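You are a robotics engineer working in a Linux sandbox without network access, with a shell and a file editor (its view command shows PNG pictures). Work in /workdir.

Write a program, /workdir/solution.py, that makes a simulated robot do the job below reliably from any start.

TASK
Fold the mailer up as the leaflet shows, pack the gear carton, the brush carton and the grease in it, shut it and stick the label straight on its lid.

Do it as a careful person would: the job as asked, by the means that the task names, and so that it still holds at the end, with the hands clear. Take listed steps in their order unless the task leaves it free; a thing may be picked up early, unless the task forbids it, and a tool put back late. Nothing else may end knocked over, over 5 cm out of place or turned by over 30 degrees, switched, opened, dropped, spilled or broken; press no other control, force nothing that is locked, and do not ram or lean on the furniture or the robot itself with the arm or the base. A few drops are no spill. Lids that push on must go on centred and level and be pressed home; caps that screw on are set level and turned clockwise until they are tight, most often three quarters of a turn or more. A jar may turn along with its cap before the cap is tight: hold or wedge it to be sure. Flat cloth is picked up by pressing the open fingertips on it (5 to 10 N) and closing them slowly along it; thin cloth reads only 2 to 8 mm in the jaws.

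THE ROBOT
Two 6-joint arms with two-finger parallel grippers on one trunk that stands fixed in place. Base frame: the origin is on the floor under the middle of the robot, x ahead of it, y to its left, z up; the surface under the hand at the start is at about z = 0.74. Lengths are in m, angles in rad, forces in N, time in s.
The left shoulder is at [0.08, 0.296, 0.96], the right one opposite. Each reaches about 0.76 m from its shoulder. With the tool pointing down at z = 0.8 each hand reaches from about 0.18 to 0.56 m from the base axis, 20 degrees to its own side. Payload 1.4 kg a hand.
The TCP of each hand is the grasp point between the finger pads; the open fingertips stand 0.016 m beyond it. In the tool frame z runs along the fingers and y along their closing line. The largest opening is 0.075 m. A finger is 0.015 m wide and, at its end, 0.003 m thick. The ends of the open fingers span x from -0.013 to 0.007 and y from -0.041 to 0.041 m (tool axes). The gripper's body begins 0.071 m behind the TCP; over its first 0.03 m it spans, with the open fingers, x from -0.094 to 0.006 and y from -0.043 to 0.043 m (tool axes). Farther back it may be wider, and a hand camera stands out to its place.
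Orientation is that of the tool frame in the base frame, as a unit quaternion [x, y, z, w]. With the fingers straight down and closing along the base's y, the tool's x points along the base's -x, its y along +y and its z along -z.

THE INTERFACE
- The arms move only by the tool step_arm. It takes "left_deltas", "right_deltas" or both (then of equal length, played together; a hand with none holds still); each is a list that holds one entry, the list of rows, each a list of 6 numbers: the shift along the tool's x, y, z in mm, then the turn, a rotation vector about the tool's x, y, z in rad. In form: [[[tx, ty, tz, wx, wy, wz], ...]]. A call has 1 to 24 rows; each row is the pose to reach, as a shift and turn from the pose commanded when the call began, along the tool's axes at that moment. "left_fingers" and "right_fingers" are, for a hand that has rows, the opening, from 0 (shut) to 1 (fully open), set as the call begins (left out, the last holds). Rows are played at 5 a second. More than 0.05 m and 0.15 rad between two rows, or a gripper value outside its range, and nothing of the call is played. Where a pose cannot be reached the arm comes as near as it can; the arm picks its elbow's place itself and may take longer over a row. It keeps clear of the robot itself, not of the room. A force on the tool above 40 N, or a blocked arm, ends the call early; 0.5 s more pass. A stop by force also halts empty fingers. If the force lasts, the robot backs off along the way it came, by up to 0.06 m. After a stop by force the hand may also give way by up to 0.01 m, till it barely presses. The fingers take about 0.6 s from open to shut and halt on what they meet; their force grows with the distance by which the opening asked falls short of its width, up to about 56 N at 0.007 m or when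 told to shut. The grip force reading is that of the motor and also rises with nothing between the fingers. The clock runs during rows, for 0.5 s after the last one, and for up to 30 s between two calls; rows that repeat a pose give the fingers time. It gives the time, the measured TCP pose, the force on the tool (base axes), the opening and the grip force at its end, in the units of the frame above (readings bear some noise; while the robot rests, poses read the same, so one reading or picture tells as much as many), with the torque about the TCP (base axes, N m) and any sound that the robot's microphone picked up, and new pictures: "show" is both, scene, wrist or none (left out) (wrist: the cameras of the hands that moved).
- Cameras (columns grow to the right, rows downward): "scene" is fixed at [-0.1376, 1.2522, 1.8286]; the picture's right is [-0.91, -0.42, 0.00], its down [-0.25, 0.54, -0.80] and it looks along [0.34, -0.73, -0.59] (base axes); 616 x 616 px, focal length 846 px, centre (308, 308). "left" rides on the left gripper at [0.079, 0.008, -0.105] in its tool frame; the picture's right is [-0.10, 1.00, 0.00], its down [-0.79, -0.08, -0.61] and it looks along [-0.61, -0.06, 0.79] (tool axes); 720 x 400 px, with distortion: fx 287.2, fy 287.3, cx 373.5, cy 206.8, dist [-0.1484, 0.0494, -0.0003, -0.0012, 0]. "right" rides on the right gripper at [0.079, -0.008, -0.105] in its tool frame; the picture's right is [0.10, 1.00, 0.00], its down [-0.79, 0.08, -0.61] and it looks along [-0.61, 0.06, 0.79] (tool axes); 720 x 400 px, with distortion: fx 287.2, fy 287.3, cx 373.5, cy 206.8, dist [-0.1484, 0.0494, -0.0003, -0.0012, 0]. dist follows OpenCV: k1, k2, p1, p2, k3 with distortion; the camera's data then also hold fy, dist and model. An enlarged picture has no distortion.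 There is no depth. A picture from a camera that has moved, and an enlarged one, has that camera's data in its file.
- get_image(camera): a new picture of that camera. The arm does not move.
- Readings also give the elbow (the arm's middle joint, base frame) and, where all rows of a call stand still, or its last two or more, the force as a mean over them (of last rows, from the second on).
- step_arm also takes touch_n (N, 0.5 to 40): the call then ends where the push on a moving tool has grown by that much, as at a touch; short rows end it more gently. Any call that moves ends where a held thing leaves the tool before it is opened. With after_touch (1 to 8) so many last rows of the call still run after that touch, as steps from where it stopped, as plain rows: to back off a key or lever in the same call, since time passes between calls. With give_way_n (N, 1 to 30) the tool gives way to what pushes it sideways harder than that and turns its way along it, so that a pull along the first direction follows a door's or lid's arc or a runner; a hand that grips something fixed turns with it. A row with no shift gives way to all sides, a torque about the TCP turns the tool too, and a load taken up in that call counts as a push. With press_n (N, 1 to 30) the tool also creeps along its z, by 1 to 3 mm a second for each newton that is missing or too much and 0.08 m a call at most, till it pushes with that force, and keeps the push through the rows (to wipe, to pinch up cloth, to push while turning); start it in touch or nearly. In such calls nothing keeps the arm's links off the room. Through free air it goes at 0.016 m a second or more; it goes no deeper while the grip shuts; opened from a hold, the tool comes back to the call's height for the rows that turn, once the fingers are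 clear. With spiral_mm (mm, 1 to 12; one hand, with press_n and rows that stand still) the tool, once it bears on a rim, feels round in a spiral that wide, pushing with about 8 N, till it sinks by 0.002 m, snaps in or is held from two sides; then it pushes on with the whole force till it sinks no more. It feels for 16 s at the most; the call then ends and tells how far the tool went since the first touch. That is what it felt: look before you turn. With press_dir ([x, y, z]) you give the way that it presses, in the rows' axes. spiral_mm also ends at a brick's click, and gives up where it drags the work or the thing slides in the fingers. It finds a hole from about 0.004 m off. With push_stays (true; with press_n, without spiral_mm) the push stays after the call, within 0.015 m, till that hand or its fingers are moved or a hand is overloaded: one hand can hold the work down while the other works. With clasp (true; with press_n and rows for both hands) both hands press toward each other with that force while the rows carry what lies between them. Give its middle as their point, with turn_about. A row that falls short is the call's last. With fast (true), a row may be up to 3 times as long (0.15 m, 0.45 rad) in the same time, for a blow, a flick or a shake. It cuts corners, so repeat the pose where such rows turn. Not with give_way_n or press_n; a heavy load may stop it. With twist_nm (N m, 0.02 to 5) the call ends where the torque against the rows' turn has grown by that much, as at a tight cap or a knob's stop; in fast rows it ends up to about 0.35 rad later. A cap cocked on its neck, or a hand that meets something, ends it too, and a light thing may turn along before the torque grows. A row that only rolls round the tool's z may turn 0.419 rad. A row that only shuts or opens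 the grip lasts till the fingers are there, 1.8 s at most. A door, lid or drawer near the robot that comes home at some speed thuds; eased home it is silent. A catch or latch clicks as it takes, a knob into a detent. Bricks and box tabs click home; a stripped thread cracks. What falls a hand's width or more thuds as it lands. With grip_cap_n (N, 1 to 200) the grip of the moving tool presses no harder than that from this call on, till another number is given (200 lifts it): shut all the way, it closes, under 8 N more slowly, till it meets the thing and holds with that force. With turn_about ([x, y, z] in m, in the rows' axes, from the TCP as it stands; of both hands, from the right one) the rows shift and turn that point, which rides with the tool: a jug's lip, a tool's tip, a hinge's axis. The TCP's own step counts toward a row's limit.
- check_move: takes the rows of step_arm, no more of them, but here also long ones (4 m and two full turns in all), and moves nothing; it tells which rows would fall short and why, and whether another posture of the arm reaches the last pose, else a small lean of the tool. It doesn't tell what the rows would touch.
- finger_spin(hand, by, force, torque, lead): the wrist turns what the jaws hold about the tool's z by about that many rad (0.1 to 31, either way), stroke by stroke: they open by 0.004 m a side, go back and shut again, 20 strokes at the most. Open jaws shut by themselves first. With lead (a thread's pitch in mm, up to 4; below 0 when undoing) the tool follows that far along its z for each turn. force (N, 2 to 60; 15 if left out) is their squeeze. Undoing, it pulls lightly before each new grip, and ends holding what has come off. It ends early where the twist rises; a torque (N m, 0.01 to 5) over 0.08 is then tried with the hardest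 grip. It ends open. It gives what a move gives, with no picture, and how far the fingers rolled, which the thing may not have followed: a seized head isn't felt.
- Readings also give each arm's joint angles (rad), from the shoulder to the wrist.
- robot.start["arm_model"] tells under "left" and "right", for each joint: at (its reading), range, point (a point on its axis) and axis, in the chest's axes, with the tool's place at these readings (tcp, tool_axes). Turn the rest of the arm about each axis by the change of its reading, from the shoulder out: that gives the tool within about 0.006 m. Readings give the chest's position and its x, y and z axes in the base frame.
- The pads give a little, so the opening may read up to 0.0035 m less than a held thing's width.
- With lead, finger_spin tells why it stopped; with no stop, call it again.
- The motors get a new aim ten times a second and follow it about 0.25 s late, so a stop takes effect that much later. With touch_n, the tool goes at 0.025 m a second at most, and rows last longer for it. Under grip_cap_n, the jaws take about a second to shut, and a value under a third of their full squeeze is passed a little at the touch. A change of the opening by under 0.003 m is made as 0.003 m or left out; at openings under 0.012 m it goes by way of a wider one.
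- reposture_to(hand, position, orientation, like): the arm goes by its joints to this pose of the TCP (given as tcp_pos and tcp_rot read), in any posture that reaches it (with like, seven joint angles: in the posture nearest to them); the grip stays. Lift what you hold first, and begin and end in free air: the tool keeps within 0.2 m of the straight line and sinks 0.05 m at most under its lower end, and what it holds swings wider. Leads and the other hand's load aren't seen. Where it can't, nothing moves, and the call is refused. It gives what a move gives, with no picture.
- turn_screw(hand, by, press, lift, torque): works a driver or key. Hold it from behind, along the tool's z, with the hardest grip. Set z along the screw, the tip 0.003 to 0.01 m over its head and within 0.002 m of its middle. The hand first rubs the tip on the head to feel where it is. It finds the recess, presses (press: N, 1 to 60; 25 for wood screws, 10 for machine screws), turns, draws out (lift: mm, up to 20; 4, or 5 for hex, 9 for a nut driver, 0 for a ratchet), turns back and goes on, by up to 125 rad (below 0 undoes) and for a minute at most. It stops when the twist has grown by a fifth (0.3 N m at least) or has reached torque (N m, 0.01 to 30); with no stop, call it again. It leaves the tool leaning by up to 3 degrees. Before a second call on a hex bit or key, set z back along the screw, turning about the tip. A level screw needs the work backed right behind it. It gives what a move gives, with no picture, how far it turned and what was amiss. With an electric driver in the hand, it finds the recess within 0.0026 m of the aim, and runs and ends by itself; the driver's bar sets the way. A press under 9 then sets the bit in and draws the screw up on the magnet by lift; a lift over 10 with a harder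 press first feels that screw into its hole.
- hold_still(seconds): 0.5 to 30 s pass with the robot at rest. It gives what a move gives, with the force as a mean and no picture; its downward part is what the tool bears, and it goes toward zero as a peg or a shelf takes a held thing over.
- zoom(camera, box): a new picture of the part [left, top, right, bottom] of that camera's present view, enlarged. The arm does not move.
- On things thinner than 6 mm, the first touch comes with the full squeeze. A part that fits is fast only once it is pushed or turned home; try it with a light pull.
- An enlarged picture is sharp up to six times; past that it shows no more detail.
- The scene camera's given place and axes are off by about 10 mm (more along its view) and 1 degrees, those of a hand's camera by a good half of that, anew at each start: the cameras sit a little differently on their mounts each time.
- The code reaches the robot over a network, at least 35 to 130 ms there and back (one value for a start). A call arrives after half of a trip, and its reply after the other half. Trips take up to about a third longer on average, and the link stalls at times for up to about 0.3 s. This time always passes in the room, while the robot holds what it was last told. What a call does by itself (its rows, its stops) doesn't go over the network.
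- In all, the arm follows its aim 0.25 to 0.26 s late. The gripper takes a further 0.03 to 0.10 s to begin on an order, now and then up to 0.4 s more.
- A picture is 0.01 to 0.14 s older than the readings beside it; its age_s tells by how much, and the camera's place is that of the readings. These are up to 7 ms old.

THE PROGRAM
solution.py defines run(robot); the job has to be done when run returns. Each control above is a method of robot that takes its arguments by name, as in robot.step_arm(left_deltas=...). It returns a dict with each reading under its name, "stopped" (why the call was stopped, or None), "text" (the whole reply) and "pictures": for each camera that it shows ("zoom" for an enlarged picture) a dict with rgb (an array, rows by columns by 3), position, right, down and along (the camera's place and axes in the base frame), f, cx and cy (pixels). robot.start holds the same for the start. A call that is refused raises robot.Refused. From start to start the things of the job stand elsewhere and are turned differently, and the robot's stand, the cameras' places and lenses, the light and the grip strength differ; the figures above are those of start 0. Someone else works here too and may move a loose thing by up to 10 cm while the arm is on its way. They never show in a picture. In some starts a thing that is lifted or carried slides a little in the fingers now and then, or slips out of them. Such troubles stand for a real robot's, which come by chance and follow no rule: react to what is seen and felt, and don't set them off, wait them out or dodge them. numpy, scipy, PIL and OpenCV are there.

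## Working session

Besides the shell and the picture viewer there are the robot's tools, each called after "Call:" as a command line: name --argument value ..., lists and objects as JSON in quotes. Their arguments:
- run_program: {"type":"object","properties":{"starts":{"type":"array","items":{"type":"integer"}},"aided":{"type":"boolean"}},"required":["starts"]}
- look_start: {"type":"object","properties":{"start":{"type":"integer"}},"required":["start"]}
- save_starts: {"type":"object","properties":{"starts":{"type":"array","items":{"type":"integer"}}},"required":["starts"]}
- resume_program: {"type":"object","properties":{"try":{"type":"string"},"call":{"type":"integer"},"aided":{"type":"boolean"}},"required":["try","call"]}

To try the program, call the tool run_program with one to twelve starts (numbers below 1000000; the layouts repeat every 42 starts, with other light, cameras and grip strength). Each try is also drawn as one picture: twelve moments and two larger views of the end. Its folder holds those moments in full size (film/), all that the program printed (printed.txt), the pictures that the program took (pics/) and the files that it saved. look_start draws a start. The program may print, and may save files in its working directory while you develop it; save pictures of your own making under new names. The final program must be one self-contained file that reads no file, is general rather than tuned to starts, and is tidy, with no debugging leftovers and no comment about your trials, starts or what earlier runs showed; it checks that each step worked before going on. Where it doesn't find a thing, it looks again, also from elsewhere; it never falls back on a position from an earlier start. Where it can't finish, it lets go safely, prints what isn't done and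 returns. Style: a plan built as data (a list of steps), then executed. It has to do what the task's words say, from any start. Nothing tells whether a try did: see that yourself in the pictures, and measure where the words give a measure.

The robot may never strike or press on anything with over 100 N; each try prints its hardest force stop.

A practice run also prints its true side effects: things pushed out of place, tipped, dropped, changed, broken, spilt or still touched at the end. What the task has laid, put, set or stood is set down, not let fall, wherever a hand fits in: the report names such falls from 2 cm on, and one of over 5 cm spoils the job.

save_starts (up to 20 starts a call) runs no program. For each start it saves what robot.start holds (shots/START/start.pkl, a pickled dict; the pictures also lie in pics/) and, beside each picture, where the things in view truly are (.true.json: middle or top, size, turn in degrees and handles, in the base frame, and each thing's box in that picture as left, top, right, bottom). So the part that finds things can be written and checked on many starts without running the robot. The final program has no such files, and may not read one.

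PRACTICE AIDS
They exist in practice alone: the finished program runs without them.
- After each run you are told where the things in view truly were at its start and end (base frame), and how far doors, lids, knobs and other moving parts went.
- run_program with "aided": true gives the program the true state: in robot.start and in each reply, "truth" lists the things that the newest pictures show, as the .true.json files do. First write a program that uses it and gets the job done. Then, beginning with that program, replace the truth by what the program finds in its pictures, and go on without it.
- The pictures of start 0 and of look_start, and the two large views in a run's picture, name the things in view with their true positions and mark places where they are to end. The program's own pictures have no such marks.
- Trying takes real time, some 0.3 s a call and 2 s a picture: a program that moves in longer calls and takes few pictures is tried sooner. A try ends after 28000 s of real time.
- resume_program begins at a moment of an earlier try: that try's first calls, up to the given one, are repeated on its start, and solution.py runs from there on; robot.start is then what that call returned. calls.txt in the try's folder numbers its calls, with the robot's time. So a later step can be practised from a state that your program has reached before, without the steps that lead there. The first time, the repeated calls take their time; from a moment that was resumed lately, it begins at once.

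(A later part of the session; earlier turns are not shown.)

Call:
run_program --starts '[15,26,7,29,32,21,38,13,17,34,14,20]' --aided true

```text
start 15: the program ran to its end; ended at 1184 s after 593 calls; force stops 0; side effects: sp box front is still touched; sp box right roll is still touched; picture: runs/077_start15/film.png
truly, at the start (base frame, m): mailer middle [0.431, 0.07, 0.741], turned 68.0 degrees; gear carton middle [0.336, 0.324, 0.75], turned -180.0 degrees; mailer inside top [0.427, 0.071, 0.743], turned 68.0 degrees; brush carton middle [0.474, 0.325, 0.749], turned 172.0 degrees; grease middle [0.427, 0.422, 0.75], turned 9.0 degrees; label middle [0.284, -0.208, 0.815], turned -90.0 degrees; label feeder middle [0.327, -0.208, 0.777], turned -90.0 degrees; mailer right lid wing middle [0.31, 0.229, 0.741], turned to 0.0 degrees (shut 90.0, open 0.0); mailer right back ear middle [0.395, 0.208, 0.741], turned to 0.0 degrees (shut 90.0, open 0.0); mailer tuck flap middle [0.199, 0.162, 0.741], turned to -0.0 degrees (shut 90.0, open 0.0); mailer lid middle [0.273, 0.133, 0.741], turned to -0.0 degrees (shut 90.0, open 0.0); mailer back wall middle [0.351, 0.102, 0.741], turned to -0.0 degrees (shut 90.0, open 0.0); mailer right wall top middle [0.488, 0.214, 0.741], turned to 0.0 degrees (shut 90.0, open 0.0); mailer right inner wall middle [0.5, 0.243, 0.741], turned to 0.0 degrees (shut 90.0, open 0.0); mailer right outer wall middle [0.476, 0.184, 0.741], turned to -0.0 degrees (shut 90.0, open 0.0); mailer left inner wall middle [0.362, -0.103, 0.741], turned to 0.0 degrees (shut 90.0, open 0.0)
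truly, at the end (base frame, m): mailer middle [0.361, 0.191, 0.742], turned -59.0 degrees; gear carton middle [0.32, 0.502, 0.75], turned 0.0 degrees; mailer inside top [0.365, 0.194, 0.743], turned -59.0 degrees; brush carton middle [0.474, 0.325, 0.749], turned 172.0 degrees; grease middle [0.427, 0.422, 0.75], turned 9.0 degrees; label middle [0.284, -0.208, 0.815], turned -90.0 degrees; mailer right wall top middle [0.408, 0.115, 0.801], turned to 69.7 degrees (shut 90.0, open 0.0); mailer right inner wall middle [0.406, 0.118, 0.774], turned to 108.5 degrees (shut 90.0, open 0.0); mailer right outer wall middle [0.41, 0.112, 0.771], turned to 89.8 degrees (shut 90.0, open 0.0); mailer right front ear middle [0.381, 0.098, 0.77], turned to 89.5 degrees (shut 90.0, open 0.0); mailer left inner wall middle [0.316, 0.265, 0.772], turned to 98.4 degrees (shut 90.0, open 0.0); mailer left wall top middle [0.314, 0.269, 0.8], turned to 80.8 degrees (shut 90.0, open 0.0); mailer right back ear middle [0.435, 0.131, 0.77], turned to 89.5 degrees (shut 90.0, open 0.0); mailer left outer wall middle [0.313, 0.272, 0.771], turned to 89.6 degrees (shut 90.0, open 0.0); mailer front wall middle [0.313, 0.162, 0.771], turned to 89.9 degrees (shut 90.0, open 0.0); mailer right lid wing middle [0.461, 0.132, 0.856], turned to 0.0 degrees (shut 90.0, open 0.0)
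truly, parts that move: mailer right lid wing turns from 90 (shut) to 0 (open) degrees: 0 at the start, 0 to 0.6 on the way, 0 at the end; mailer right back ear turns from 90 (shut) to 0 (open) degrees: 0 at the start, -30.6 to 153.2 on the way, 89.5 at the end; mailer tuck flap turns from 90 (shut) to 0 (open) degrees: -0 at the start, -0 to -0 on the way, -0 at the end; mailer lid turns from 90 (shut) to 0 (open) degrees: -0 at the start, -0 to 15.6 on the way, 4.6 at the end; mailer back wall turns from 90 (shut) to 0 (open) degrees: -0 at the start, -0 to 149.3 on the way, 88.8 at the end; mailer right wall top turns from 90 (shut) to 0 (open) degrees: 0 at the start, -0.3 to 99.3 on the way, 69.7 at the end; mailer right inner wall turns from 90 (shut) to 0 (open) degrees: 0 at the start, 0 to 110.1 on the way, 108.5 at the end; mailer right outer wall turns from 90 (shut) to 0 (open) degrees: -0 at the start, -0.2 to 90.4 on the way, 89.8 at the end
Setback at 'lift the front wall': the left hand fell short of its path
Setback at 'roll and lock the right wall': the right hand can't reach [0.54 0.03 0.83]
Setback at 'roll and lock the right wall': stopped in row 4 (right hand): the arm was blocked; the commanded pose is now
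Setback at 'roll and lock the right wall': stopped in row 4 (right hand): the arm was blocked; the commanded pose is now
Setback at 'roll and lock the right wall': stopped in row 4 (right hand): the arm was blocked; the commanded pose is now
Stopped because stopped in row 4 (right hand): the arm was blocked; the commanded pose is now the measured one. Not done

start 26: the program ran to its end; ended at 1364 s after 692 calls; force stops 0; side effects: none; picture: runs/077_start26/film.png
truly, at the start (base frame, m): mailer middle [0.418, 0.045, 0.741], turned -93.0 degrees; gear carton middle [0.624, 0.252, 0.75], turned 67.0 degrees; mailer inside top [0.422, 0.045, 0.743], turned -93.0 degrees; brush carton middle [0.715, 0.164, 0.749], turned 35.0 degrees; grease middle [0.48, 0.373, 0.75], turned -124.0 degrees; label middle [0.507, -0.376, 0.815], turned -80.0 degrees; mailer left front ear middle [0.341, 0.164, 0.741], turned to -0.0 degrees (shut 90.0, open 0.0); mailer left outer wall middle [0.425, 0.168, 0.741], turned to -0.0 degrees (shut 90.0, open 0.0); mailer left wall top middle [0.427, 0.2, 0.741], turned to 0.0 degrees (shut 90.0, open 0.0); mailer left inner wall middle [0.429, 0.232, 0.741], turned to 0.0 degrees (shut 90.0, open 0.0); mailer front wall middle [0.333, 0.05, 0.741], turned to -0.0 degrees (shut 90.0, open 0.0); mailer right front ear middle [0.328, -0.065, 0.741], turned to -0.0 degrees (shut 90.0, open 0.0); mailer left back ear middle [0.509, 0.155, 0.741], turned to 0.0 degrees (shut 90.0, open 0.0); mailer right outer wall middle [0.412, -0.077, 0.741], turned to -0.0 degrees (shut 90.0, open 0.0); mailer right wall top middle [0.41, -0.109, 0.741], turned to 0.0 degrees (shut 90.0, open 0.0); mailer right inner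 wall middle [0.408, -0.141, 0.741], turned to 0.0 degrees (shut 90.0, open 0.0)
truly, at the end (base frame, m): mailer middle [0.438, -0.009, 0.741], turned -69.0 degrees; gear carton middle [0.601, 0.306, 0.75], turned 112.0 degrees; mailer inside top [0.442, -0.008, 0.743], turned -69.0 degrees; brush carton middle [0.576, 0.431, 0.749], turned 73.0 degrees; grease middle [0.48, 0.373, 0.75], turned -124.0 degrees; label middle [0.507, -0.376, 0.815], turned -80.0 degrees; label feeder middle [0.55, -0.369, 0.777], turned -80.0 degrees
truly, parts that move: mailer left front ear turns from 90 (shut) to 0 (open) degrees: -0 at the start, -15.5 to 161.4 on the way, 89.4 at the end; mailer left outer wall turns from 90 (shut) to 0 (open) degrees: -0 at the start, -0 to 90.5 on the way, 51.8 at the end; mailer left wall top turns from 90 (shut) to 0 (open) degrees: 0 at the start, -6.2 to 98.8 on the way, 21.3 at the end; mailer left inner wall turns from 90 (shut) to 0 (open) degrees: 0 at the start, 0 to 121.5 on the way, 71.6 at the end; mailer front wall turns from 90 (shut) to 0 (open) degrees: -0 at the start, -0 to 142.1 on the way, 83.3 at the end; mailer right front ear turns from 90 (shut) to 0 (open) degrees: -0 at the start, -15.5 to 162 on the way, 91.8 at the end; mailer left back ear turns from 90 (shut) to 0 (open) degrees: 0 at the start, -30 to 157.5 on the way, 88.9 at the end; mailer right outer wall turns from 90 (shut) to 0 (open) degrees: -0 at the start, -0.3 to 19.6 on the way, 7.1 at the end
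Setback at 'roll and lock the left wall': the card doesn't stay as it should
Setback at 'roll and lock the left wall': the card doesn't stay as it should
Setback at 'roll and lock the left wall': the mailer can't be made out
Setback at 'roll and lock the left wall': the card doesn't stay as it should
Stopped because the card doesn't stay as it should. Not done: roll and lock the left wall, roll and lock the right wall,

start 7: the program ran to its end; ended at 2072 s after 1108 calls; force stops 0; side effects: none; picture: runs/077_start7/film.png
truly, at the start (base frame, m): mailer middle [0.417, -0.139, 0.741], turned 10.0 degrees; gear carton middle [0.451, 0.277, 0.75], turned 14.0 degrees; mailer inside top [0.416, -0.135, 0.743], turned 10.0 degrees; brush carton middle [0.356, 0.226, 0.749], turned -83.0 degrees; grease middle [0.575, 0.113, 0.75], turned 45.0 degrees; label middle [0.307, -0.408, 0.815], turned -113.0 degrees; mailer left outer wall middle [0.297, -0.161, 0.741], turned to -0.0 degrees (shut 90.0, open 0.0); mailer left wall top middle [0.265, -0.167, 0.741], turned to 0.0 degrees (shut 90.0, open 0.0); mailer left inner wall middle [0.233, -0.172, 0.741], turned to 0.0 degrees (shut 90.0, open 0.0); mailer left back ear middle [0.289, -0.077, 0.741], turned to 0.0 degrees (shut 90.0, open 0.0); mailer left front ear middle [0.319, -0.242, 0.741], turned to -0.0 degrees (shut 90.0, open 0.0); mailer back wall middle [0.402, -0.055, 0.741], turned to -0.0 degrees (shut 90.0, open 0.0); mailer front wall middle [0.432, -0.223, 0.741], turned to 0.0 degrees (shut 90.0, open 0.0); mailer left lid wing middle [0.285, 0.01, 0.741], turned to 0.0 degrees (shut 90.0, open 0.0); mailer lid middle [0.387, 0.028, 0.741], turned to -0.0 degrees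 (shut 90.0, open 0.0); label feeder middle [0.346, -0.424, 0.777], turned -113.0 degrees
truly, at the end (base frame, m): mailer middle [0.383, 0.024, 0.741], turned -81.0 degrees; label middle [0.383, 0.004, 0.799], turned -79.0 degrees; label feeder middle [0.346, -0.424, 0.777], turned -113.0 degrees
truly, parts that move: mailer left outer wall turns from 90 (shut) to 0 (open) degrees: -0 at the start, -0 to 90.4 on the way, 89.6 at the end; mailer left wall top turns from 90 (shut) to 0 (open) degrees: 0 at the start, -0.3 to 98.7 on the way, 81.2 at the end; mailer left inner wall turns from 90 (shut) to 0 (open) degrees: 0 at the start, 0 to 111 on the way, 98 at the end; mailer left back ear turns from 90 (shut) to 0 (open) degrees: 0 at the start, -30.8 to 158.6 on the way, 89.5 at the end; mailer left front ear turns from 90 (shut) to 0 (open) degrees: -0 at the start, -11.1 to 162 on the way, 89.5 at the end; mailer back wall turns from 90 (shut) to 0 (open) degrees: -0 at the start, -0.1 to 149.4 on the way, 91.1 at the end; mailer front wall turns from 90 (shut) to 0 (open) degrees: 0 at the start, 0 to 140.2 on the way, 89.4 at the end; mailer left lid wing turns from 90 (shut) to 0 (open) degrees: 0 at the start, 0 to 155.8 on the way, 89 at the end
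Setback at 'roll and lock the left wall': the card doesn't stay as it should
Setback at 'roll and lock the left wall': the card doesn't stay as it should
Setback at 'roll and lock the right wall': the card doesn't stay as it should
Setback at 'roll and lock the right wall': the card doesn't stay as it should

start 29: the program ran to its end; ended at 1809 s after 889 calls; force stops 0; side effects: none; picture: runs/077_start29/film.png
truly, at the start (base frame, m): mailer middle [0.312, -0.153, 0.741], turned -110.0 degrees; gear carton middle [0.504, 0.088, 0.75], turned -8.0 degrees; mailer inside top [0.316, -0.155, 0.743], turned -110.0 degrees; brush carton middle [0.234, 0.101, 0.749], turned 6.0 degrees; grease middle [0.366, 0.245, 0.75], turned -27.0 degrees; label middle [0.252, -0.446, 0.815], turned -121.0 degrees; mailer left front ear middle [0.272, -0.017, 0.741], turned to -0.0 degrees (shut 90.0, open 0.0); mailer left inner wall middle [0.375, 0.022, 0.741], turned to 0.0 degrees (shut 90.0, open 0.0); mailer left wall top middle [0.364, -0.008, 0.741], turned to 0.0 degrees (shut 90.0, open 0.0); mailer right outer wall middle [0.271, -0.269, 0.741], turned to -0.0 degrees (shut 90.0, open 0.0); mailer left outer wall middle [0.354, -0.038, 0.741], turned to -0.0 degrees (shut 90.0, open 0.0); mailer right back ear middle [0.353, -0.29, 0.741], turned to 0.0 degrees (shut 90.0, open 0.0); mailer right wall top middle [0.26, -0.299, 0.741], turned to 0.0 degrees (shut 90.0, open 0.0); mailer right inner wall middle [0.25, -0.329, 0.741], turned to 0.0 degrees (shut 90.0, open 0.0); mailer back wall middle [0.393, -0.182, 0.741], turned to -0.0 degrees (shut 90.0, open 0.0); mailer right front ear middle [0.194, -0.233, 0.741], turned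 to -0.0 degrees (shut 90.0, open 0.0)
truly, at the end (base frame, m): mailer middle [0.382, -0.056, 0.741], turned -80.0 degrees; label middle [0.496, -0.016, 0.74], turned 169.0 degrees; leaflet middle [0.7, -0.122, 0.873], turned -94.0 degrees; mailer right wall top middle [0.399, -0.145, 0.8], turned to 81.7 degrees (shut 90.0, open 0.0); mailer right outer wall middle [0.399, -0.148, 0.771], turned to 89.6 degrees (shut 90.0, open 0.0); mailer right lid wing middle [0.398, -0.137, 0.776], turned to 89.0 degrees (shut 90.0, open 0.0); mailer right inner wall middle [0.398, -0.141, 0.772], turned to 97.5 degrees (shut 90.0, open 0.0); mailer back wall middle [0.437, -0.046, 0.771], turned to 91.0 degrees (shut 90.0, open 0.0); mailer right front ear middle [0.367, -0.151, 0.769], turned to 89.5 degrees (shut 90.0, open 0.0); mailer lid middle [0.383, -0.056, 0.797], turned to 91.4 degrees (shut 90.0, open 0.0); mailer tuck flap middle [0.33, -0.066, 0.769], turned to 88.1 degrees (shut 90.0, open 0.0); mailer front wall middle [0.327, -0.066, 0.77], turned to 89.4 degrees (shut 90.0, open 0.0); mailer left wall top middle [0.366, 0.033, 0.8], turned to 81.8 degrees (shut 90.0, open 0.0); mailer left lid wing middle [0.368, 0.025, 0.776], turned to 89.1 degrees (shut 90.0, open 0.0); mailer left inner wall middle [0.367, 0.029, 0.772], turned to 97.4 degrees (shut 90.0, open 0.0); mailer left outer wall middle [0.365, 0.036, 0.771], turned to 89.6 degrees (shut 90.0, open 0.0)
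truly, parts that move: mailer left front ear turns from 90 (shut) to 0 (open) degrees: -0 at the start, -14 to 160.2 on the way, 89.5 at the end; mailer left inner wall turns from 90 (shut) to 0 (open) degrees: 0 at the start, 0 to 104.7 on the way, 97.4 at the end; mailer left wall top turns from 90 (shut) to 0 (open) degrees: 0 at the start, 0 to 98.6 on the way, 81.8 at the end; mailer right outer wall turns from 90 (shut) to 0 (open) degrees: -0 at the start, -0.1 to 90.5 on the way, 89.6 at the end; mailer left outer wall turns from 90 (shut) to 0 (open) degrees: -0 at the start, -0 to 90.5 on the way, 89.6 at the end; mailer right back ear turns from 90 (shut) to 0 (open) degrees: 0 at the start, -28 to 154.8 on the way, 89.5 at the end; mailer right wall top turns from 90 (shut) to 0 (open) degrees: 0 at the start, -0.3 to 99.3 on the way, 81.7 at the end; mailer right inner wall turns from 90 (shut) to 0 (open) degrees: 0 at the start, 0 to 99.5 on the way, 97.5 at the end
Setback at 'lift the front wall': the left hand has no proper grip
Setback at 'raise the front wall': the brush carton can't be gripped where it lies
Setback at 'stick the label on': the label is nowhere to be seen
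Setback at 'stick the label on': the label is nowhere to be seen
Setback at 'stick the label on': the label is nowhere to be seen
Setback at 'stick the label on': the label is nowhere to be seen

start 32: the program ran to its end; ended at 1267 s after 653 calls; force stops 0; side effects: sp box front is still touched; picture: runs/077_start32/film.png
truly, at the start (base frame, m): mailer middle [0.297, -0.017, 0.741], turned -108.0 degrees; gear carton middle [0.521, 0.202, 0.75], turned -24.0 degrees; mailer inside top [0.301, -0.019, 0.743], turned -108.0 degrees; brush carton middle [0.219, 0.205, 0.749], turned -11.0 degrees; grease middle [0.485, 0.126, 0.75], turned -119.0 degrees; label middle [0.379, -0.375, 0.815], turned -88.0 degrees; mailer right outer wall middle [0.259, -0.134, 0.741], turned to -0.0 degrees (shut 90.0, open 0.0); mailer right front ear middle [0.182, -0.101, 0.741], turned to -0.0 degrees (shut 90.0, open 0.0); mailer right wall top middle [0.25, -0.165, 0.741], turned to 0.0 degrees (shut 90.0, open 0.0); mailer right inner wall middle [0.24, -0.195, 0.741], turned to 0.0 degrees (shut 90.0, open 0.0); mailer front wall middle [0.216, 0.009, 0.741], turned to 0.0 degrees (shut 90.0, open 0.0); mailer right back ear middle [0.342, -0.153, 0.741], turned to 0.0 degrees (shut 90.0, open 0.0); mailer back wall middle [0.379, -0.044, 0.741], turned to -0.0 degrees (shut 90.0, open 0.0); mailer right lid wing middle [0.427, -0.168, 0.741], turned to 0.0 degrees (shut 90.0, open 0.0); mailer left outer wall middle [0.335, 0.099, 0.741], turned to -0.0 degrees (shut 90.0, open 0.0); mailer lid middle [0.458, -0.07, 0.741], turned to -0.0 degrees (shut 90.0, open 0.0)
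truly, at the end (base frame, m): mailer middle [0.357, -0.016, 0.741], turned -92.0 degrees; gear carton middle [0.521, 0.202, 0.75], turned -24.0 degrees; mailer inside top [0.361, -0.016, 0.743], turned -92.0 degrees; brush carton middle [0.271, 0.329, 0.749], turned -23.0 degrees; grease middle [0.485, 0.126, 0.75], turned -119.0 degrees; label middle [0.379, -0.375, 0.815], turned -88.0 degrees; mailer right front ear middle [0.322, -0.106, 0.769], turned to 88.5 degrees (shut 90.0, open 0.0); mailer front wall middle [0.301, -0.014, 0.77], turned to 90.1 degrees (shut 90.0, open 0.0); mailer left inner wall middle [0.361, 0.083, 0.798], turned to 64.6 degrees (shut 90.0, open 0.0); mailer right outer wall middle [0.353, -0.139, 0.742], turned to 0.1 degrees (shut 90.0, open 0.0); mailer right back ear middle [0.387, -0.108, 0.771], turned to 87.8 degrees (shut 90.0, open 0.0); mailer left wall top middle [0.362, 0.112, 0.79], turned to 54.7 degrees (shut 90.0, open 0.0); mailer left lid wing middle [0.425, 0.085, 0.855], turned to 1.0 degrees (shut 90.0, open 0.0); mailer left front ear middle [0.329, 0.075, 0.769], turned to 89.1 degrees (shut 90.0, open 0.0); mailer right wall top middle [0.351, -0.171, 0.742], turned to -0.3 degrees (shut 90.0, open 0.0); mailer left outer wall middle [0.361, 0.095, 0.764], turned to 51.6 degrees (shut 90.0, open 0.0)
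truly, parts that move: mailer right outer wall turns from 90 (shut) to 0 (open) degrees: -0 at the start, -0 to 2.6 on the way, 0.1 at the end; mailer right front ear turns from 90 (shut) to 0 (open) degrees: -0 at the start, -17.2 to 157.8 on the way, 88.5 at the end; mailer right wall top turns from 90 (shut) to 0 (open) degrees: 0 at the start, -0.4 to 0.2 on the way, -0.3 at the end; mailer right inner wall turns from 90 (shut) to 0 (open) degrees: 0 at the start, 0 to 0.4 on the way, 0.2 at the end; mailer front wall turns from 90 (shut) to 0 (open) degrees: 0 at the start, 0 to 142.6 on the way, 90.1 at the end; mailer right back ear turns from 90 (shut) to 0 (open) degrees: 0 at the start, -31 to 156.4 on the way, 87.8 at the end; mailer back wall turns from 90 (shut) to 0 (open) degrees: -0 at the start, -0.1 to 149.4 on the way, 85.4 at the end; mailer right lid wing turns from 90 (shut) to 0 (open) degrees: 0 at the start, 0 to 0.4 on the way, 0.2 at the end
Setback at 'lift the front wall': the left hand fell short of its path
Setback at 'lift the front wall': the right hand has no proper grip
Setback at 'lift the front wall': the left hand fell short of its path
Setback at 'roll and lock the left wall': the card doesn't stay as it should
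Setback at 'roll and lock the left wall': the card doesn't stay as it should
Setback at 'roll and lock the left wall': the card doesn't stay as it should

start 21: the program ran to its end; ended at 1532 s after 733 calls; force stops 1, the hardest at 40 N; side effects: sp label is still touched; picture: runs/077_start21/film.png
truly, at the start (base frame, m): mailer middle [0.376, 0.033, 0.741], turned -114.0 degrees; gear carton middle [0.458, 0.336, 0.75], turned -122.0 degrees; mailer inside top [0.38, 0.032, 0.743], turned -114.0 degrees; brush carton middle [0.582, 0.14, 0.749], turned 133.0 degrees; grease middle [0.283, 0.296, 0.75], turned -133.0 degrees; label middle [0.364, -0.411, 0.815], turned -112.0 degrees; mailer right outer wall middle [0.326, -0.078, 0.741], turned to -0.0 degrees (shut 90.0, open 0.0); mailer right wall top middle [0.312, -0.108, 0.741], turned to 0.0 degrees (shut 90.0, open 0.0); mailer right inner wall middle [0.299, -0.137, 0.741], turned to 0.0 degrees (shut 90.0, open 0.0); mailer right front ear middle [0.252, -0.037, 0.741], turned to -0.0 degrees (shut 90.0, open 0.0); mailer right back ear middle [0.405, -0.106, 0.741], turned to 0.0 degrees (shut 90.0, open 0.0); mailer front wall middle [0.299, 0.068, 0.741], turned to 0.0 degrees (shut 90.0, open 0.0); mailer back wall middle [0.454, -0.002, 0.741], turned to -0.0 degrees (shut 90.0, open 0.0); mailer right lid wing middle [0.489, -0.131, 0.741], turned to 0.0 degrees (shut 90.0, open 0.0); mailer left front ear middle [0.347, 0.173, 0.741], turned to -0.0 degrees (shut 90.0, open 0.0); mailer lid middle [0.531, -0.037, 0.741], turned to -0.0 degrees (shut 90.0, open 0.0)
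truly, at the end (base frame, m): mailer middle [0.345, -0.006, 0.741], turned -88.0 degrees; label middle [0.53, -0.192, 0.825], turned 85.0 degrees; mailer right wall top middle [0.349, -0.096, 0.8], turned to 81.0 degrees (shut 90.0, open 0.0); mailer right outer wall middle [0.349, -0.099, 0.771], turned to 89.6 degrees (shut 90.0, open 0.0); mailer right inner wall middle [0.349, -0.092, 0.772], turned to 98.2 degrees (shut 90.0, open 0.0); mailer right lid wing middle [0.349, -0.088, 0.776], turned to 88.9 degrees (shut 90.0, open 0.0); mailer right front ear middle [0.317, -0.097, 0.769], turned to 89.5 degrees (shut 90.0, open 0.0); label feeder middle [0.404, -0.427, 0.777], turned -112.0 degrees; mailer back wall middle [0.401, -0.004, 0.771], turned to 91.1 degrees (shut 90.0, open 0.0); mailer left wall top middle [0.341, 0.084, 0.8], turned to 81.3 degrees (shut 90.0, open 0.0); mailer left outer wall middle [0.341, 0.087, 0.771], turned to 89.6 degrees (shut 90.0, open 0.0); mailer lid middle [0.345, -0.006, 0.798], turned to 90.8 degrees (shut 90.0, open 0.0); mailer left inner wall middle [0.341, 0.08, 0.772], turned to 97.9 degrees (shut 90.0, open 0.0); mailer left lid wing middle [0.342, 0.076, 0.776], turned to 88.9 degrees (shut 90.0, open 0.0); mailer left front ear middle [0.309, 0.083, 0.769], turned to 89.5 degrees (shut 90.0, open 0.0); leaflet middle [0.755, -0.025, 0.873], turned -94.0 degrees
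truly, parts that move: mailer right outer wall turns from 90 (shut) to 0 (open) degrees: -0 at the start, -0 to 90.5 on the way, 89.6 at the end; mailer right wall top turns from 90 (shut) to 0 (open) degrees: 0 at the start, 0 to 99.5 on the way, 81 at the end; mailer right inner wall turns from 90 (shut) to 0 (open) degrees: 0 at the start, 0 to 98.9 on the way, 98.2 at the end; mailer right front ear turns from 90 (shut) to 0 (open) degrees: -0 at the start, -19.6 to 162.5 on the way, 89.5 at the end; mailer right back ear turns from 90 (shut) to 0 (open) degrees: 0 at the start, -31.2 to 156.1 on the way, 89.5 at the end; mailer front wall turns from 90 (shut) to 0 (open) degrees: 0 at the start, 0 to 143.4 on the way, 89.3 at the end; mailer back wall turns from 90 (shut) to 0 (open) degrees: -0 at the start, -0 to 149.5 on the way, 91.1 at the end; mailer right lid wing turns from 90 (shut) to 0 (open) degrees: 0 at the start, 0 to 157.3 on the way, 88.9 at the end
Setback at 'pack the three items': the left hand has no proper grip
Setback at 'stick the label on': stopped in row 1 (right hand): the force on the tool passed its limit at 40 N (the read
Setback at 'stick the label on': the label is nowhere to be seen
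Setback at 'stick the label on': the label is nowhere to be seen
Setback at 'stick the label on': the label is nowhere to be seen
Stopped because the label is nowhere to be seen. Not done: stick the label on.

start 38: the program ran to its end; ended at 1508 s after 735 calls; force stops 0; side effects: none; picture: runs/077_start38/film.png
truly, at the start (base frame, m): mailer middle [0.464, -0.061, 0.741], turned -123.0 degrees; gear carton middle [0.597, 0.199, 0.75], turned -77.0 degrees; mailer inside top [0.467, -0.063, 0.743], turned -123.0 degrees; brush carton middle [0.47, 0.25, 0.749], turned 53.0 degrees; grease middle [0.474, 0.18, 0.75], turned 97.0 degrees; label middle [0.353, -0.35, 0.815], turned -72.0 degrees; mailer right front ear middle [0.33, -0.11, 0.741], turned to -0.0 degrees (shut 90.0, open 0.0); mailer right wall top middle [0.378, -0.19, 0.741], turned to 0.0 degrees (shut 90.0, open 0.0); mailer right outer wall middle [0.396, -0.163, 0.741], turned to -0.0 degrees (shut 90.0, open 0.0); mailer right inner wall middle [0.361, -0.217, 0.741], turned to 0.0 degrees (shut 90.0, open 0.0); mailer front wall middle [0.393, -0.014, 0.741], turned to 0.0 degrees (shut 90.0, open 0.0); mailer left front ear middle [0.457, 0.082, 0.741], turned to -0.0 degrees (shut 90.0, open 0.0); mailer right back ear middle [0.471, -0.203, 0.741], turned to 0.0 degrees (shut 90.0, open 0.0); label feeder middle [0.394, -0.337, 0.777], turned -72.0 degrees; mailer back wall middle [0.535, -0.108, 0.741], turned to -0.0 degrees (shut 90.0, open 0.0); mailer left inner wall middle [0.566, 0.095, 0.741], turned to 0.0 degrees (shut 90.0, open 0.0)
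truly, at the end (base frame, m): mailer middle [0.387, -0.045, 0.741], turned -83.0 degrees; label middle [0.389, -0.066, 0.799], turned -84.0 degrees; label feeder middle [0.394, -0.337, 0.777], turned -72.0 degrees
truly, parts that move: mailer right front ear turns from 90 (shut) to 0 (open) degrees: -0 at the start, -17.2 to 158.3 on the way, 89.5 at the end; mailer right wall top turns from 90 (shut) to 0 (open) degrees: 0 at the start, 0 to 99.6 on the way, 81 at the end; mailer right outer wall turns from 90 (shut) to 0 (open) degrees: -0 at the start, -0 to 90.4 on the way, 89.6 at the end; mailer right inner wall turns from 90 (shut) to 0 (open) degrees: 0 at the start, 0 to 107.8 on the way, 98.2 at the end; mailer front wall turns from 90 (shut) to 0 (open) degrees: 0 at the start, 0 to 142.6 on the way, 89.4 at the end; mailer left front ear turns from 90 (shut) to 0 (open) degrees: -0 at the start, -17.2 to 163.1 on the way, 89.5 at the end; mailer right back ear turns from 90 (shut) to 0 (open) degrees: 0 at the start, -30.2 to 153.2 on the way, 89.5 at the end; mailer back wall turns from 90 (shut) to 0 (open) degrees: -0 at the start, -0.1 to 149.2 on the way, 91 at the end

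start 13: the program ran to its end; ended at 1559 s after 751 calls; force stops 0; side effects: none; picture: runs/077_start13/film.png
truly, at the start (base frame, m): mailer middle [0.395, 0.144, 0.741], turned -171.0 degrees; gear carton middle [0.415, 0.443, 0.75], turned 2.0 degrees; mailer inside top [0.395, 0.14, 0.743], turned -171.0 degrees; brush carton middle [0.543, 0.333, 0.749], turned 148.0 degrees; grease middle [0.431, 0.378, 0.75], turned 176.0 degrees; label middle [0.454, -0.315, 0.815], turned -60.0 degrees; mailer right back ear middle [0.295, 0.043, 0.741], turned to 0.0 degrees (shut 90.0, open 0.0); mailer right lid wing middle [0.32, -0.04, 0.741], turned to 0.0 degrees (shut 90.0, open 0.0); mailer right wall top middle [0.242, 0.12, 0.741], turned to -0.0 degrees (shut 90.0, open 0.0); mailer right outer wall middle [0.274, 0.125, 0.741], turned to -0.0 degrees (shut 90.0, open 0.0); mailer right inner wall middle [0.21, 0.114, 0.741], turned to -0.0 degrees (shut 90.0, open 0.0); mailer front wall middle [0.381, 0.228, 0.741], turned to 0.0 degrees (shut 90.0, open 0.0); mailer right front ear middle [0.268, 0.209, 0.741], turned to -0.0 degrees (shut 90.0, open 0.0); mailer back wall middle [0.408, 0.06, 0.741], turned to -0.0 degrees (shut 90.0, open 0.0); mailer lid middle [0.422, -0.023, 0.741], turned to -0.0 degrees (shut 90.0, open 0.0); mailer left front ear middle [0.494, 0.246, 0.741], turned to -0.0 degrees (shut 90.0, open 0.0)
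truly, at the end (base frame, m): mailer middle [0.39, -0.019, 0.741], turned -68.0 degrees; label middle [0.398, -0.039, 0.799], turned -68.0 degrees; label feeder middle [0.491, -0.293, 0.777], turned -60.0 degrees
truly, parts that move: mailer right back ear turns from 90 (shut) to 0 (open) degrees: 0 at the start, -32.2 to 157.6 on the way, 89.5 at the end; mailer right lid wing turns from 90 (shut) to 0 (open) degrees: 0 at the start, 0 to 156 on the way, 89 at the end; mailer right wall top turns from 90 (shut) to 0 (open) degrees: -0 at the start, -0.4 to 99.4 on the way, 80.9 at the end; mailer right outer wall turns from 90 (shut) to 0 (open) degrees: -0 at the start, -0.1 to 90.4 on the way, 89.6 at the end; mailer right inner wall turns from 90 (shut) to 0 (open) degrees: -0 at the start, -0 to 98.8 on the way, 98.3 at the end; mailer front wall turns from 90 (shut) to 0 (open) degrees: 0 at the start, -0.1 to 141.5 on the way, 89.4 at the end; mailer right front ear turns from 90 (shut) to 0 (open) degrees: -0 at the start, -13.8 to 161.5 on the way, 89.5 at the end; mailer back wall turns from 90 (shut) to 0 (open) degrees: -0 at the start, -0.1 to 149.8 on the way, 91 at the end

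start 17: the program ran to its end; ended at 1174 s after 615 calls; force stops 1, the hardest at 40 N; side effects: sp box front is still touched; sp box right roll is still touched; picture: runs/077_start17/film.png
truly, at the start (base frame, m): mailer middle [0.442, 0.028, 0.741], turned -74.0 degrees; gear carton middle [0.509, 0.412, 0.75], turned 71.0 degrees; mailer inside top [0.446, 0.029, 0.743], turned -74.0 degrees; brush carton middle [0.349, 0.335, 0.749], turned 49.0 degrees; grease middle [0.524, 0.264, 0.75], turned -25.0 degrees; label middle [0.458, -0.265, 0.815], turned -78.0 degrees; mailer left inner wall middle [0.391, 0.208, 0.741], turned to 0.0 degrees (shut 90.0, open 0.0); mailer left wall top middle [0.399, 0.177, 0.741], turned to 0.0 degrees (shut 90.0, open 0.0); mailer left front ear middle [0.329, 0.116, 0.741], turned to -0.0 degrees (shut 90.0, open 0.0); label feeder middle [0.501, -0.256, 0.777], turned -78.0 degrees; mailer left outer wall middle [0.408, 0.146, 0.741], turned to -0.0 degrees (shut 90.0, open 0.0); mailer left back ear middle [0.491, 0.162, 0.741], turned to 0.0 degrees (shut 90.0, open 0.0); mailer front wall middle [0.36, 0.005, 0.741], turned to 0.0 degrees (shut 90.0, open 0.0); mailer right front ear middle [0.392, -0.105, 0.741], turned to -0.0 degrees (shut 90.0, open 0.0); mailer right inner wall middle [0.493, -0.151, 0.741], turned to 0.0 degrees (shut 90.0, open 0.0); mailer left lid wing middle [0.577, 0.174, 0.741], turned to 0.0 degrees (shut 90.0, open 0.0)
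truly, at the end (base frame, m): mailer middle [0.398, 0.173, 0.742], turned -57.0 degrees; gear carton middle [0.509, 0.412, 0.75], turned 71.0 degrees; mailer inside top [0.401, 0.176, 0.744], turned -57.0 degrees; brush carton middle [0.349, 0.335, 0.749], turned 49.0 degrees; grease middle [0.524, 0.264, 0.75], turned -25.0 degrees; label middle [0.458, -0.265, 0.815], turned -78.0 degrees; mailer right wall top middle [0.447, 0.098, 0.802], turned to 69.6 degrees (shut 90.0, open 0.0); mailer right inner wall middle [0.445, 0.102, 0.774], turned to 108.6 degrees (shut 90.0, open 0.0); mailer right outer wall middle [0.449, 0.095, 0.772], turned to 89.8 degrees (shut 90.0, open 0.0); mailer right front ear middle [0.421, 0.081, 0.77], turned to 89.5 degrees (shut 90.0, open 0.0); mailer right back ear middle [0.474, 0.116, 0.771], turned to 89.5 degrees (shut 90.0, open 0.0); mailer left wall top middle [0.349, 0.249, 0.8], turned to 80.8 degrees (shut 90.0, open 0.0); mailer left inner wall middle [0.351, 0.246, 0.772], turned to 98.4 degrees (shut 90.0, open 0.0); mailer left outer wall middle [0.347, 0.252, 0.771], turned to 89.6 degrees (shut 90.0, open 0.0); mailer front wall middle [0.351, 0.143, 0.771], turned to 90.1 degrees (shut 90.0, open 0.0); mailer right lid wing middle [0.5, 0.117, 0.856], turned to 0.7 degrees (shut 90.0, open 0.0)
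truly, parts that move: mailer left inner wall turns from 90 (shut) to 0 (open) degrees: 0 at the start, 0 to 110.8 on the way, 98.4 at the end; mailer left wall top turns from 90 (shut) to 0 (open) degrees: 0 at the start, 0 to 98.3 on the way, 80.8 at the end; mailer left front ear turns from 90 (shut) to 0 (open) degrees: -0 at the start, -13.1 to 163 on the way, 89.5 at the end; mailer left outer wall turns from 90 (shut) to 0 (open) degrees: -0 at the start, -0 to 90.5 on the way, 89.6 at the end; mailer left back ear turns from 90 (shut) to 0 (open) degrees: 0 at the start, -29.3 to 157.6 on the way, 89.5 at the end; mailer front wall turns from 90 (shut) to 0 (open) degrees: 0 at the start, 0 to 141.1 on the way, 90.1 at the end; mailer right front ear turns from 90 (shut) to 0 (open) degrees: -0 at the start, -13.1 to 162.7 on the way, 89.5 at the end; mailer right inner wall turns from 90 (shut) to 0 (open) degrees: 0 at the start, 0 to 111.3 on the way, 108.6 at the end
Setback at 'lift the back wall': stopped in row 4 (right hand): the force on the tool passed its limit at 40 N (the read
Setback at 'roll and lock the right wall': stopped in row 4 (right hand): the arm was blocked; the commanded pose is now
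Setback at 'roll and lock the right wall': stopped in row 4 (right hand): the arm was blocked; the commanded pose is now
Setback at 'roll and lock the right wall': stopped in row 4 (right hand): the arm was blocked; the commanded pose is now
Setback at 'roll and lock the right wall': stopped in row 4 (right hand): the arm was blocked; the commanded pose is now
Stopped because stopped in row 4 (right hand): the arm was blocked; the commanded pose is now the measured one. Not done

start 34: the program ran to its end; ended at 1606 s after 799 calls; force stops 0; side effects: none; picture: runs/077_start34/film.png
truly, at the start (base frame, m): mailer middle [0.476, 0.188, 0.741], turned -99.0 degrees; gear carton middle [0.607, 0.356, 0.75], turned -106.0 degrees; mailer inside top [0.48, 0.187, 0.743], turned -99.0 degrees; brush carton middle [0.387, 0.409, 0.749], turned -141.0 degrees; grease middle [0.37, 0.496, 0.75], turned -36.0 degrees; label middle [0.574, -0.235, 0.815], turned -86.0 degrees; mailer right front ear middle [0.374, 0.088, 0.741], turned to -0.0 degrees (shut 90.0, open 0.0); mailer left front ear middle [0.411, 0.315, 0.741], turned to -0.0 degrees (shut 90.0, open 0.0); mailer right inner wall middle [0.446, 0.004, 0.741], turned to 0.0 degrees (shut 90.0, open 0.0); mailer right wall top middle [0.451, 0.035, 0.741], turned to 0.0 degrees (shut 90.0, open 0.0); mailer front wall middle [0.392, 0.202, 0.741], turned to 0.0 degrees (shut 90.0, open 0.0); mailer right outer wall middle [0.456, 0.067, 0.741], turned to -0.0 degrees (shut 90.0, open 0.0); mailer left wall top middle [0.501, 0.341, 0.741], turned to 0.0 degrees (shut 90.0, open 0.0); mailer left outer wall middle [0.495, 0.309, 0.741], turned to -0.0 degrees (shut 90.0, open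 0.0); mailer left inner wall middle [0.506, 0.372, 0.741], turned to 0.0 degrees (shut 90.0, open 0.0); mailer right back ear middle [0.54, 0.061, 0.741], turned to 0.0 degrees (shut 90.0, open 0.0)
truly, at the end (base frame, m): mailer middle [0.357, -0.107, 0.742], turned -92.0 degrees; label middle [0.453, -0.038, 0.74], turned 136.0 degrees; mailer right wall top middle [0.354, -0.197, 0.8], turned to 81.3 degrees (shut 90.0, open 0.0); mailer right outer wall middle [0.354, -0.201, 0.771], turned to 89.6 degrees (shut 90.0, open 0.0); mailer right front ear middle [0.322, -0.196, 0.77], turned to 89.6 degrees (shut 90.0, open 0.0)
truly, parts that move: mailer right front ear turns from 90 (shut) to 0 (open) degrees: -0 at the start, -8.5 to 163.7 on the way, 89.6 at the end; mailer left front ear turns from 90 (shut) to 0 (open) degrees: -0 at the start, -8.5 to 160.9 on the way, 89.6 at the end; mailer right inner wall turns from 90 (shut) to 0 (open) degrees: 0 at the start, 0 to 107.9 on the way, 97.9 at the end; mailer right wall top turns from 90 (shut) to 0 (open) degrees: 0 at the start, -0.4 to 99.3 on the way, 81.3 at the end; mailer front wall turns from 90 (shut) to 0 (open) degrees: 0 at the start, 0 to 138.9 on the way, 89.4 at the end; mailer right outer wall turns from 90 (shut) to 0 (open) degrees: -0 at the start, -0.1 to 90.4 on the way, 89.6 at the end; mailer left wall top turns from 90 (shut) to 0 (open) degrees: 0 at the start, 0 to 98.9 on the way, 81.4 at the end; mailer left outer wall turns from 90 (shut) to 0 (open) degrees: -0 at the start, -0 to 90.5 on the way, 89.6 at the end
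Setback at 'stick the label on': the hands have no room here
Setback at 'stick the label on': the label is nowhere to be seen
Setback at 'stick the label on': the label is nowhere to be seen
Setback at 'stick the label on': the label is nowhere to be seen
Stopped because the label is nowhere to be seen. Not done: stick the label on.

start 14: the program ran to its end; ended at 1596 s after 785 calls; force stops 0; side effects: none; picture: runs/077_start14/film.png
truly, at the start (base frame, m): mailer middle [0.253, 0.006, 0.741], turned -103.0 degrees; gear carton middle [0.428, 0.155, 0.75], turned 86.0 degrees; mailer inside top [0.257, 0.005, 0.743], turned -103.0 degrees; brush carton middle [0.233, 0.306, 0.749], turned -23.0 degrees; grease middle [0.502, 0.162, 0.75], turned -151.0 degrees; label middle [0.438, -0.331, 0.815], turned -61.0 degrees; mailer left inner wall middle [0.296, 0.187, 0.741], turned to 0.0 degrees (shut 90.0, open 0.0); mailer left wall top middle [0.289, 0.156, 0.741], turned to 0.0 degrees (shut 90.0, open 0.0); mailer left outer wall middle [0.281, 0.125, 0.741], turned to -0.0 degrees (shut 90.0, open 0.0); mailer left back ear middle [0.362, 0.098, 0.741], turned to 0.0 degrees (shut 90.0, open 0.0); mailer back wall middle [0.337, -0.014, 0.741], turned to -0.0 degrees (shut 90.0, open 0.0); mailer right outer wall middle [0.225, -0.113, 0.741], turned to -0.0 degrees (shut 90.0, open 0.0); mailer left front ear middle [0.198, 0.137, 0.741], turned to -0.0 degrees (shut 90.0, open 0.0); mailer right back ear middle [0.309, -0.125, 0.741], turned to 0.0 degrees (shut 90.0, open 0.0); mailer right wall top middle [0.217, -0.145, 0.741], turned to 0.0 degrees (shut 90.0, open 0.0); mailer front wall middle [0.17, 0.025, 0.741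], turned to 0.0 degrees (shut 90.0, open 0.0)
truly, at the end (base frame, m): mailer middle [0.391, -0.027, 0.741], turned -73.0 degrees; label middle [0.396, -0.047, 0.799], turned -73.0 degrees; label feeder middle [0.476, -0.31, 0.777], turned -61.0 degrees
truly, parts that move: mailer left inner wall turns from 90 (shut) to 0 (open) degrees: 0 at the start, 0 to 110 on the way, 98.4 at the end; mailer left wall top turns from 90 (shut) to 0 (open) degrees: 0 at the start, 0 to 99 on the way, 80.8 at the end; mailer left outer wall turns from 90 (shut) to 0 (open) degrees: -0 at the start, -0 to 90.5 on the way, 89.6 at the end; mailer left back ear turns from 90 (shut) to 0 (open) degrees: 0 at the start, -30.4 to 157.9 on the way, 89.5 at the end; mailer back wall turns from 90 (shut) to 0 (open) degrees: -0 at the start, -0 to 149.3 on the way, 91 at the end; mailer right outer wall turns from 90 (shut) to 0 (open) degrees: -0 at the start, -0.1 to 90.4 on the way, 89.6 at the end; mailer left front ear turns from 90 (shut) to 0 (open) degrees: -0 at the start, -12.2 to 162.1 on the way, 89.5 at the end; mailer right back ear turns from 90 (shut) to 0 (open) degrees: 0 at the start, -30.4 to 153.2 on the way, 89.5 at the end
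Setback at 'roll and lock the left wall': the left hand can't reach [0.57 0.3  0.86]

start 20: the program ran to its end; ended at 178 s after 85 calls; force stops 0; side effects: none; picture: runs/077_start20/film.png
truly, at the start (base frame, m): mailer middle [0.27, -0.018, 0.741], turned -114.0 degrees; gear carton middle [0.234, 0.213, 0.75], turned 106.0 degrees; mailer inside top [0.273, -0.02, 0.743], turned -114.0 degrees; brush carton middle [0.448, 0.149, 0.749], turned 31.0 degrees; grease middle [0.288, 0.322, 0.75], turned 68.0 degrees; label middle [0.36, -0.353, 0.815], turned -60.0 degrees; mailer left inner wall middle [0.345, 0.152, 0.741], turned to 0.0 degrees (shut 90.0, open 0.0); mailer left wall top middle [0.332, 0.123, 0.741], turned to 0.0 degrees (shut 90.0, open 0.0); mailer left outer wall middle [0.319, 0.094, 0.741], turned to -0.0 degrees (shut 90.0, open 0.0); mailer left front ear middle [0.239, 0.121, 0.741], turned to -0.0 degrees (shut 90.0, open 0.0); mailer back wall middle [0.348, -0.053, 0.741], turned to -0.0 degrees (shut 90.0, open 0.0); mailer right outer wall middle [0.22, -0.13, 0.741], turned to -0.0 degrees (shut 90.0, open 0.0); mailer front wall middle [0.192, 0.016, 0.741], turned to 0.0 degrees (shut 90.0, open 0.0); mailer right back ear middle [0.3, -0.157, 0.741], turned to 0.0 degrees (shut 90.0, open 0.0); mailer left back ear middle [0.393, 0.053, 0.741], turned to 0.0 degrees (shut 90.0, open 0.0); mailer right wall top middle [0.207, -0.16, 0.741], turned to 0.0 degrees (shut 90.0, open 0.0)
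truly, at the end (base frame, m): mailer middle [0.27, -0.018, 0.741], turned -114.0 degrees; gear carton middle [0.234, 0.213, 0.75], turned 106.0 degrees; brush carton middle [0.448, 0.149, 0.749], turned 31.0 degrees; grease middle [0.288, 0.322, 0.75], turned 68.0 degrees; label middle [0.36, -0.353, 0.815], turned -60.0 degrees; label feeder middle [0.398, -0.332, 0.777], turned -60.0 degrees
truly, parts that move: mailer left inner wall turns from 90 (shut) to 0 (open) degrees: 0 at the start, 0 to 0 on the way, 0 at the end; mailer left wall top turns from 90 (shut) to 0 (open) degrees: 0 at the start, 0 to 0 on the way, 0 at the end; mailer left outer wall turns from 90 (shut) to 0 (open) degrees: -0 at the start, -0 to -0 on the way, -0 at the end; mailer left front ear turns from 90 (shut) to 0 (open) degrees: -0 at the start, -0 to -0 on the way, -0 at the end; mailer back wall turns from 90 (shut) to 0 (open) degrees: -0 at the start, -0 to -0 on the way, -0 at the end; mailer right outer wall turns from 90 (shut) to 0 (open) degrees: -0 at the start, -0 to -0 on the way, -0 at the end; mailer front wall turns from 90 (shut) to 0 (open) degrees: 0 at the start, 0 to 0 on the way, 0 at the end; mailer right back ear turns from 90 (shut) to 0 (open) degrees: 0 at the start, 0 to 0 on the way, 0 at the end
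Stopped because the gear carton is nowhere to be seen. Not done: the whole job.
```

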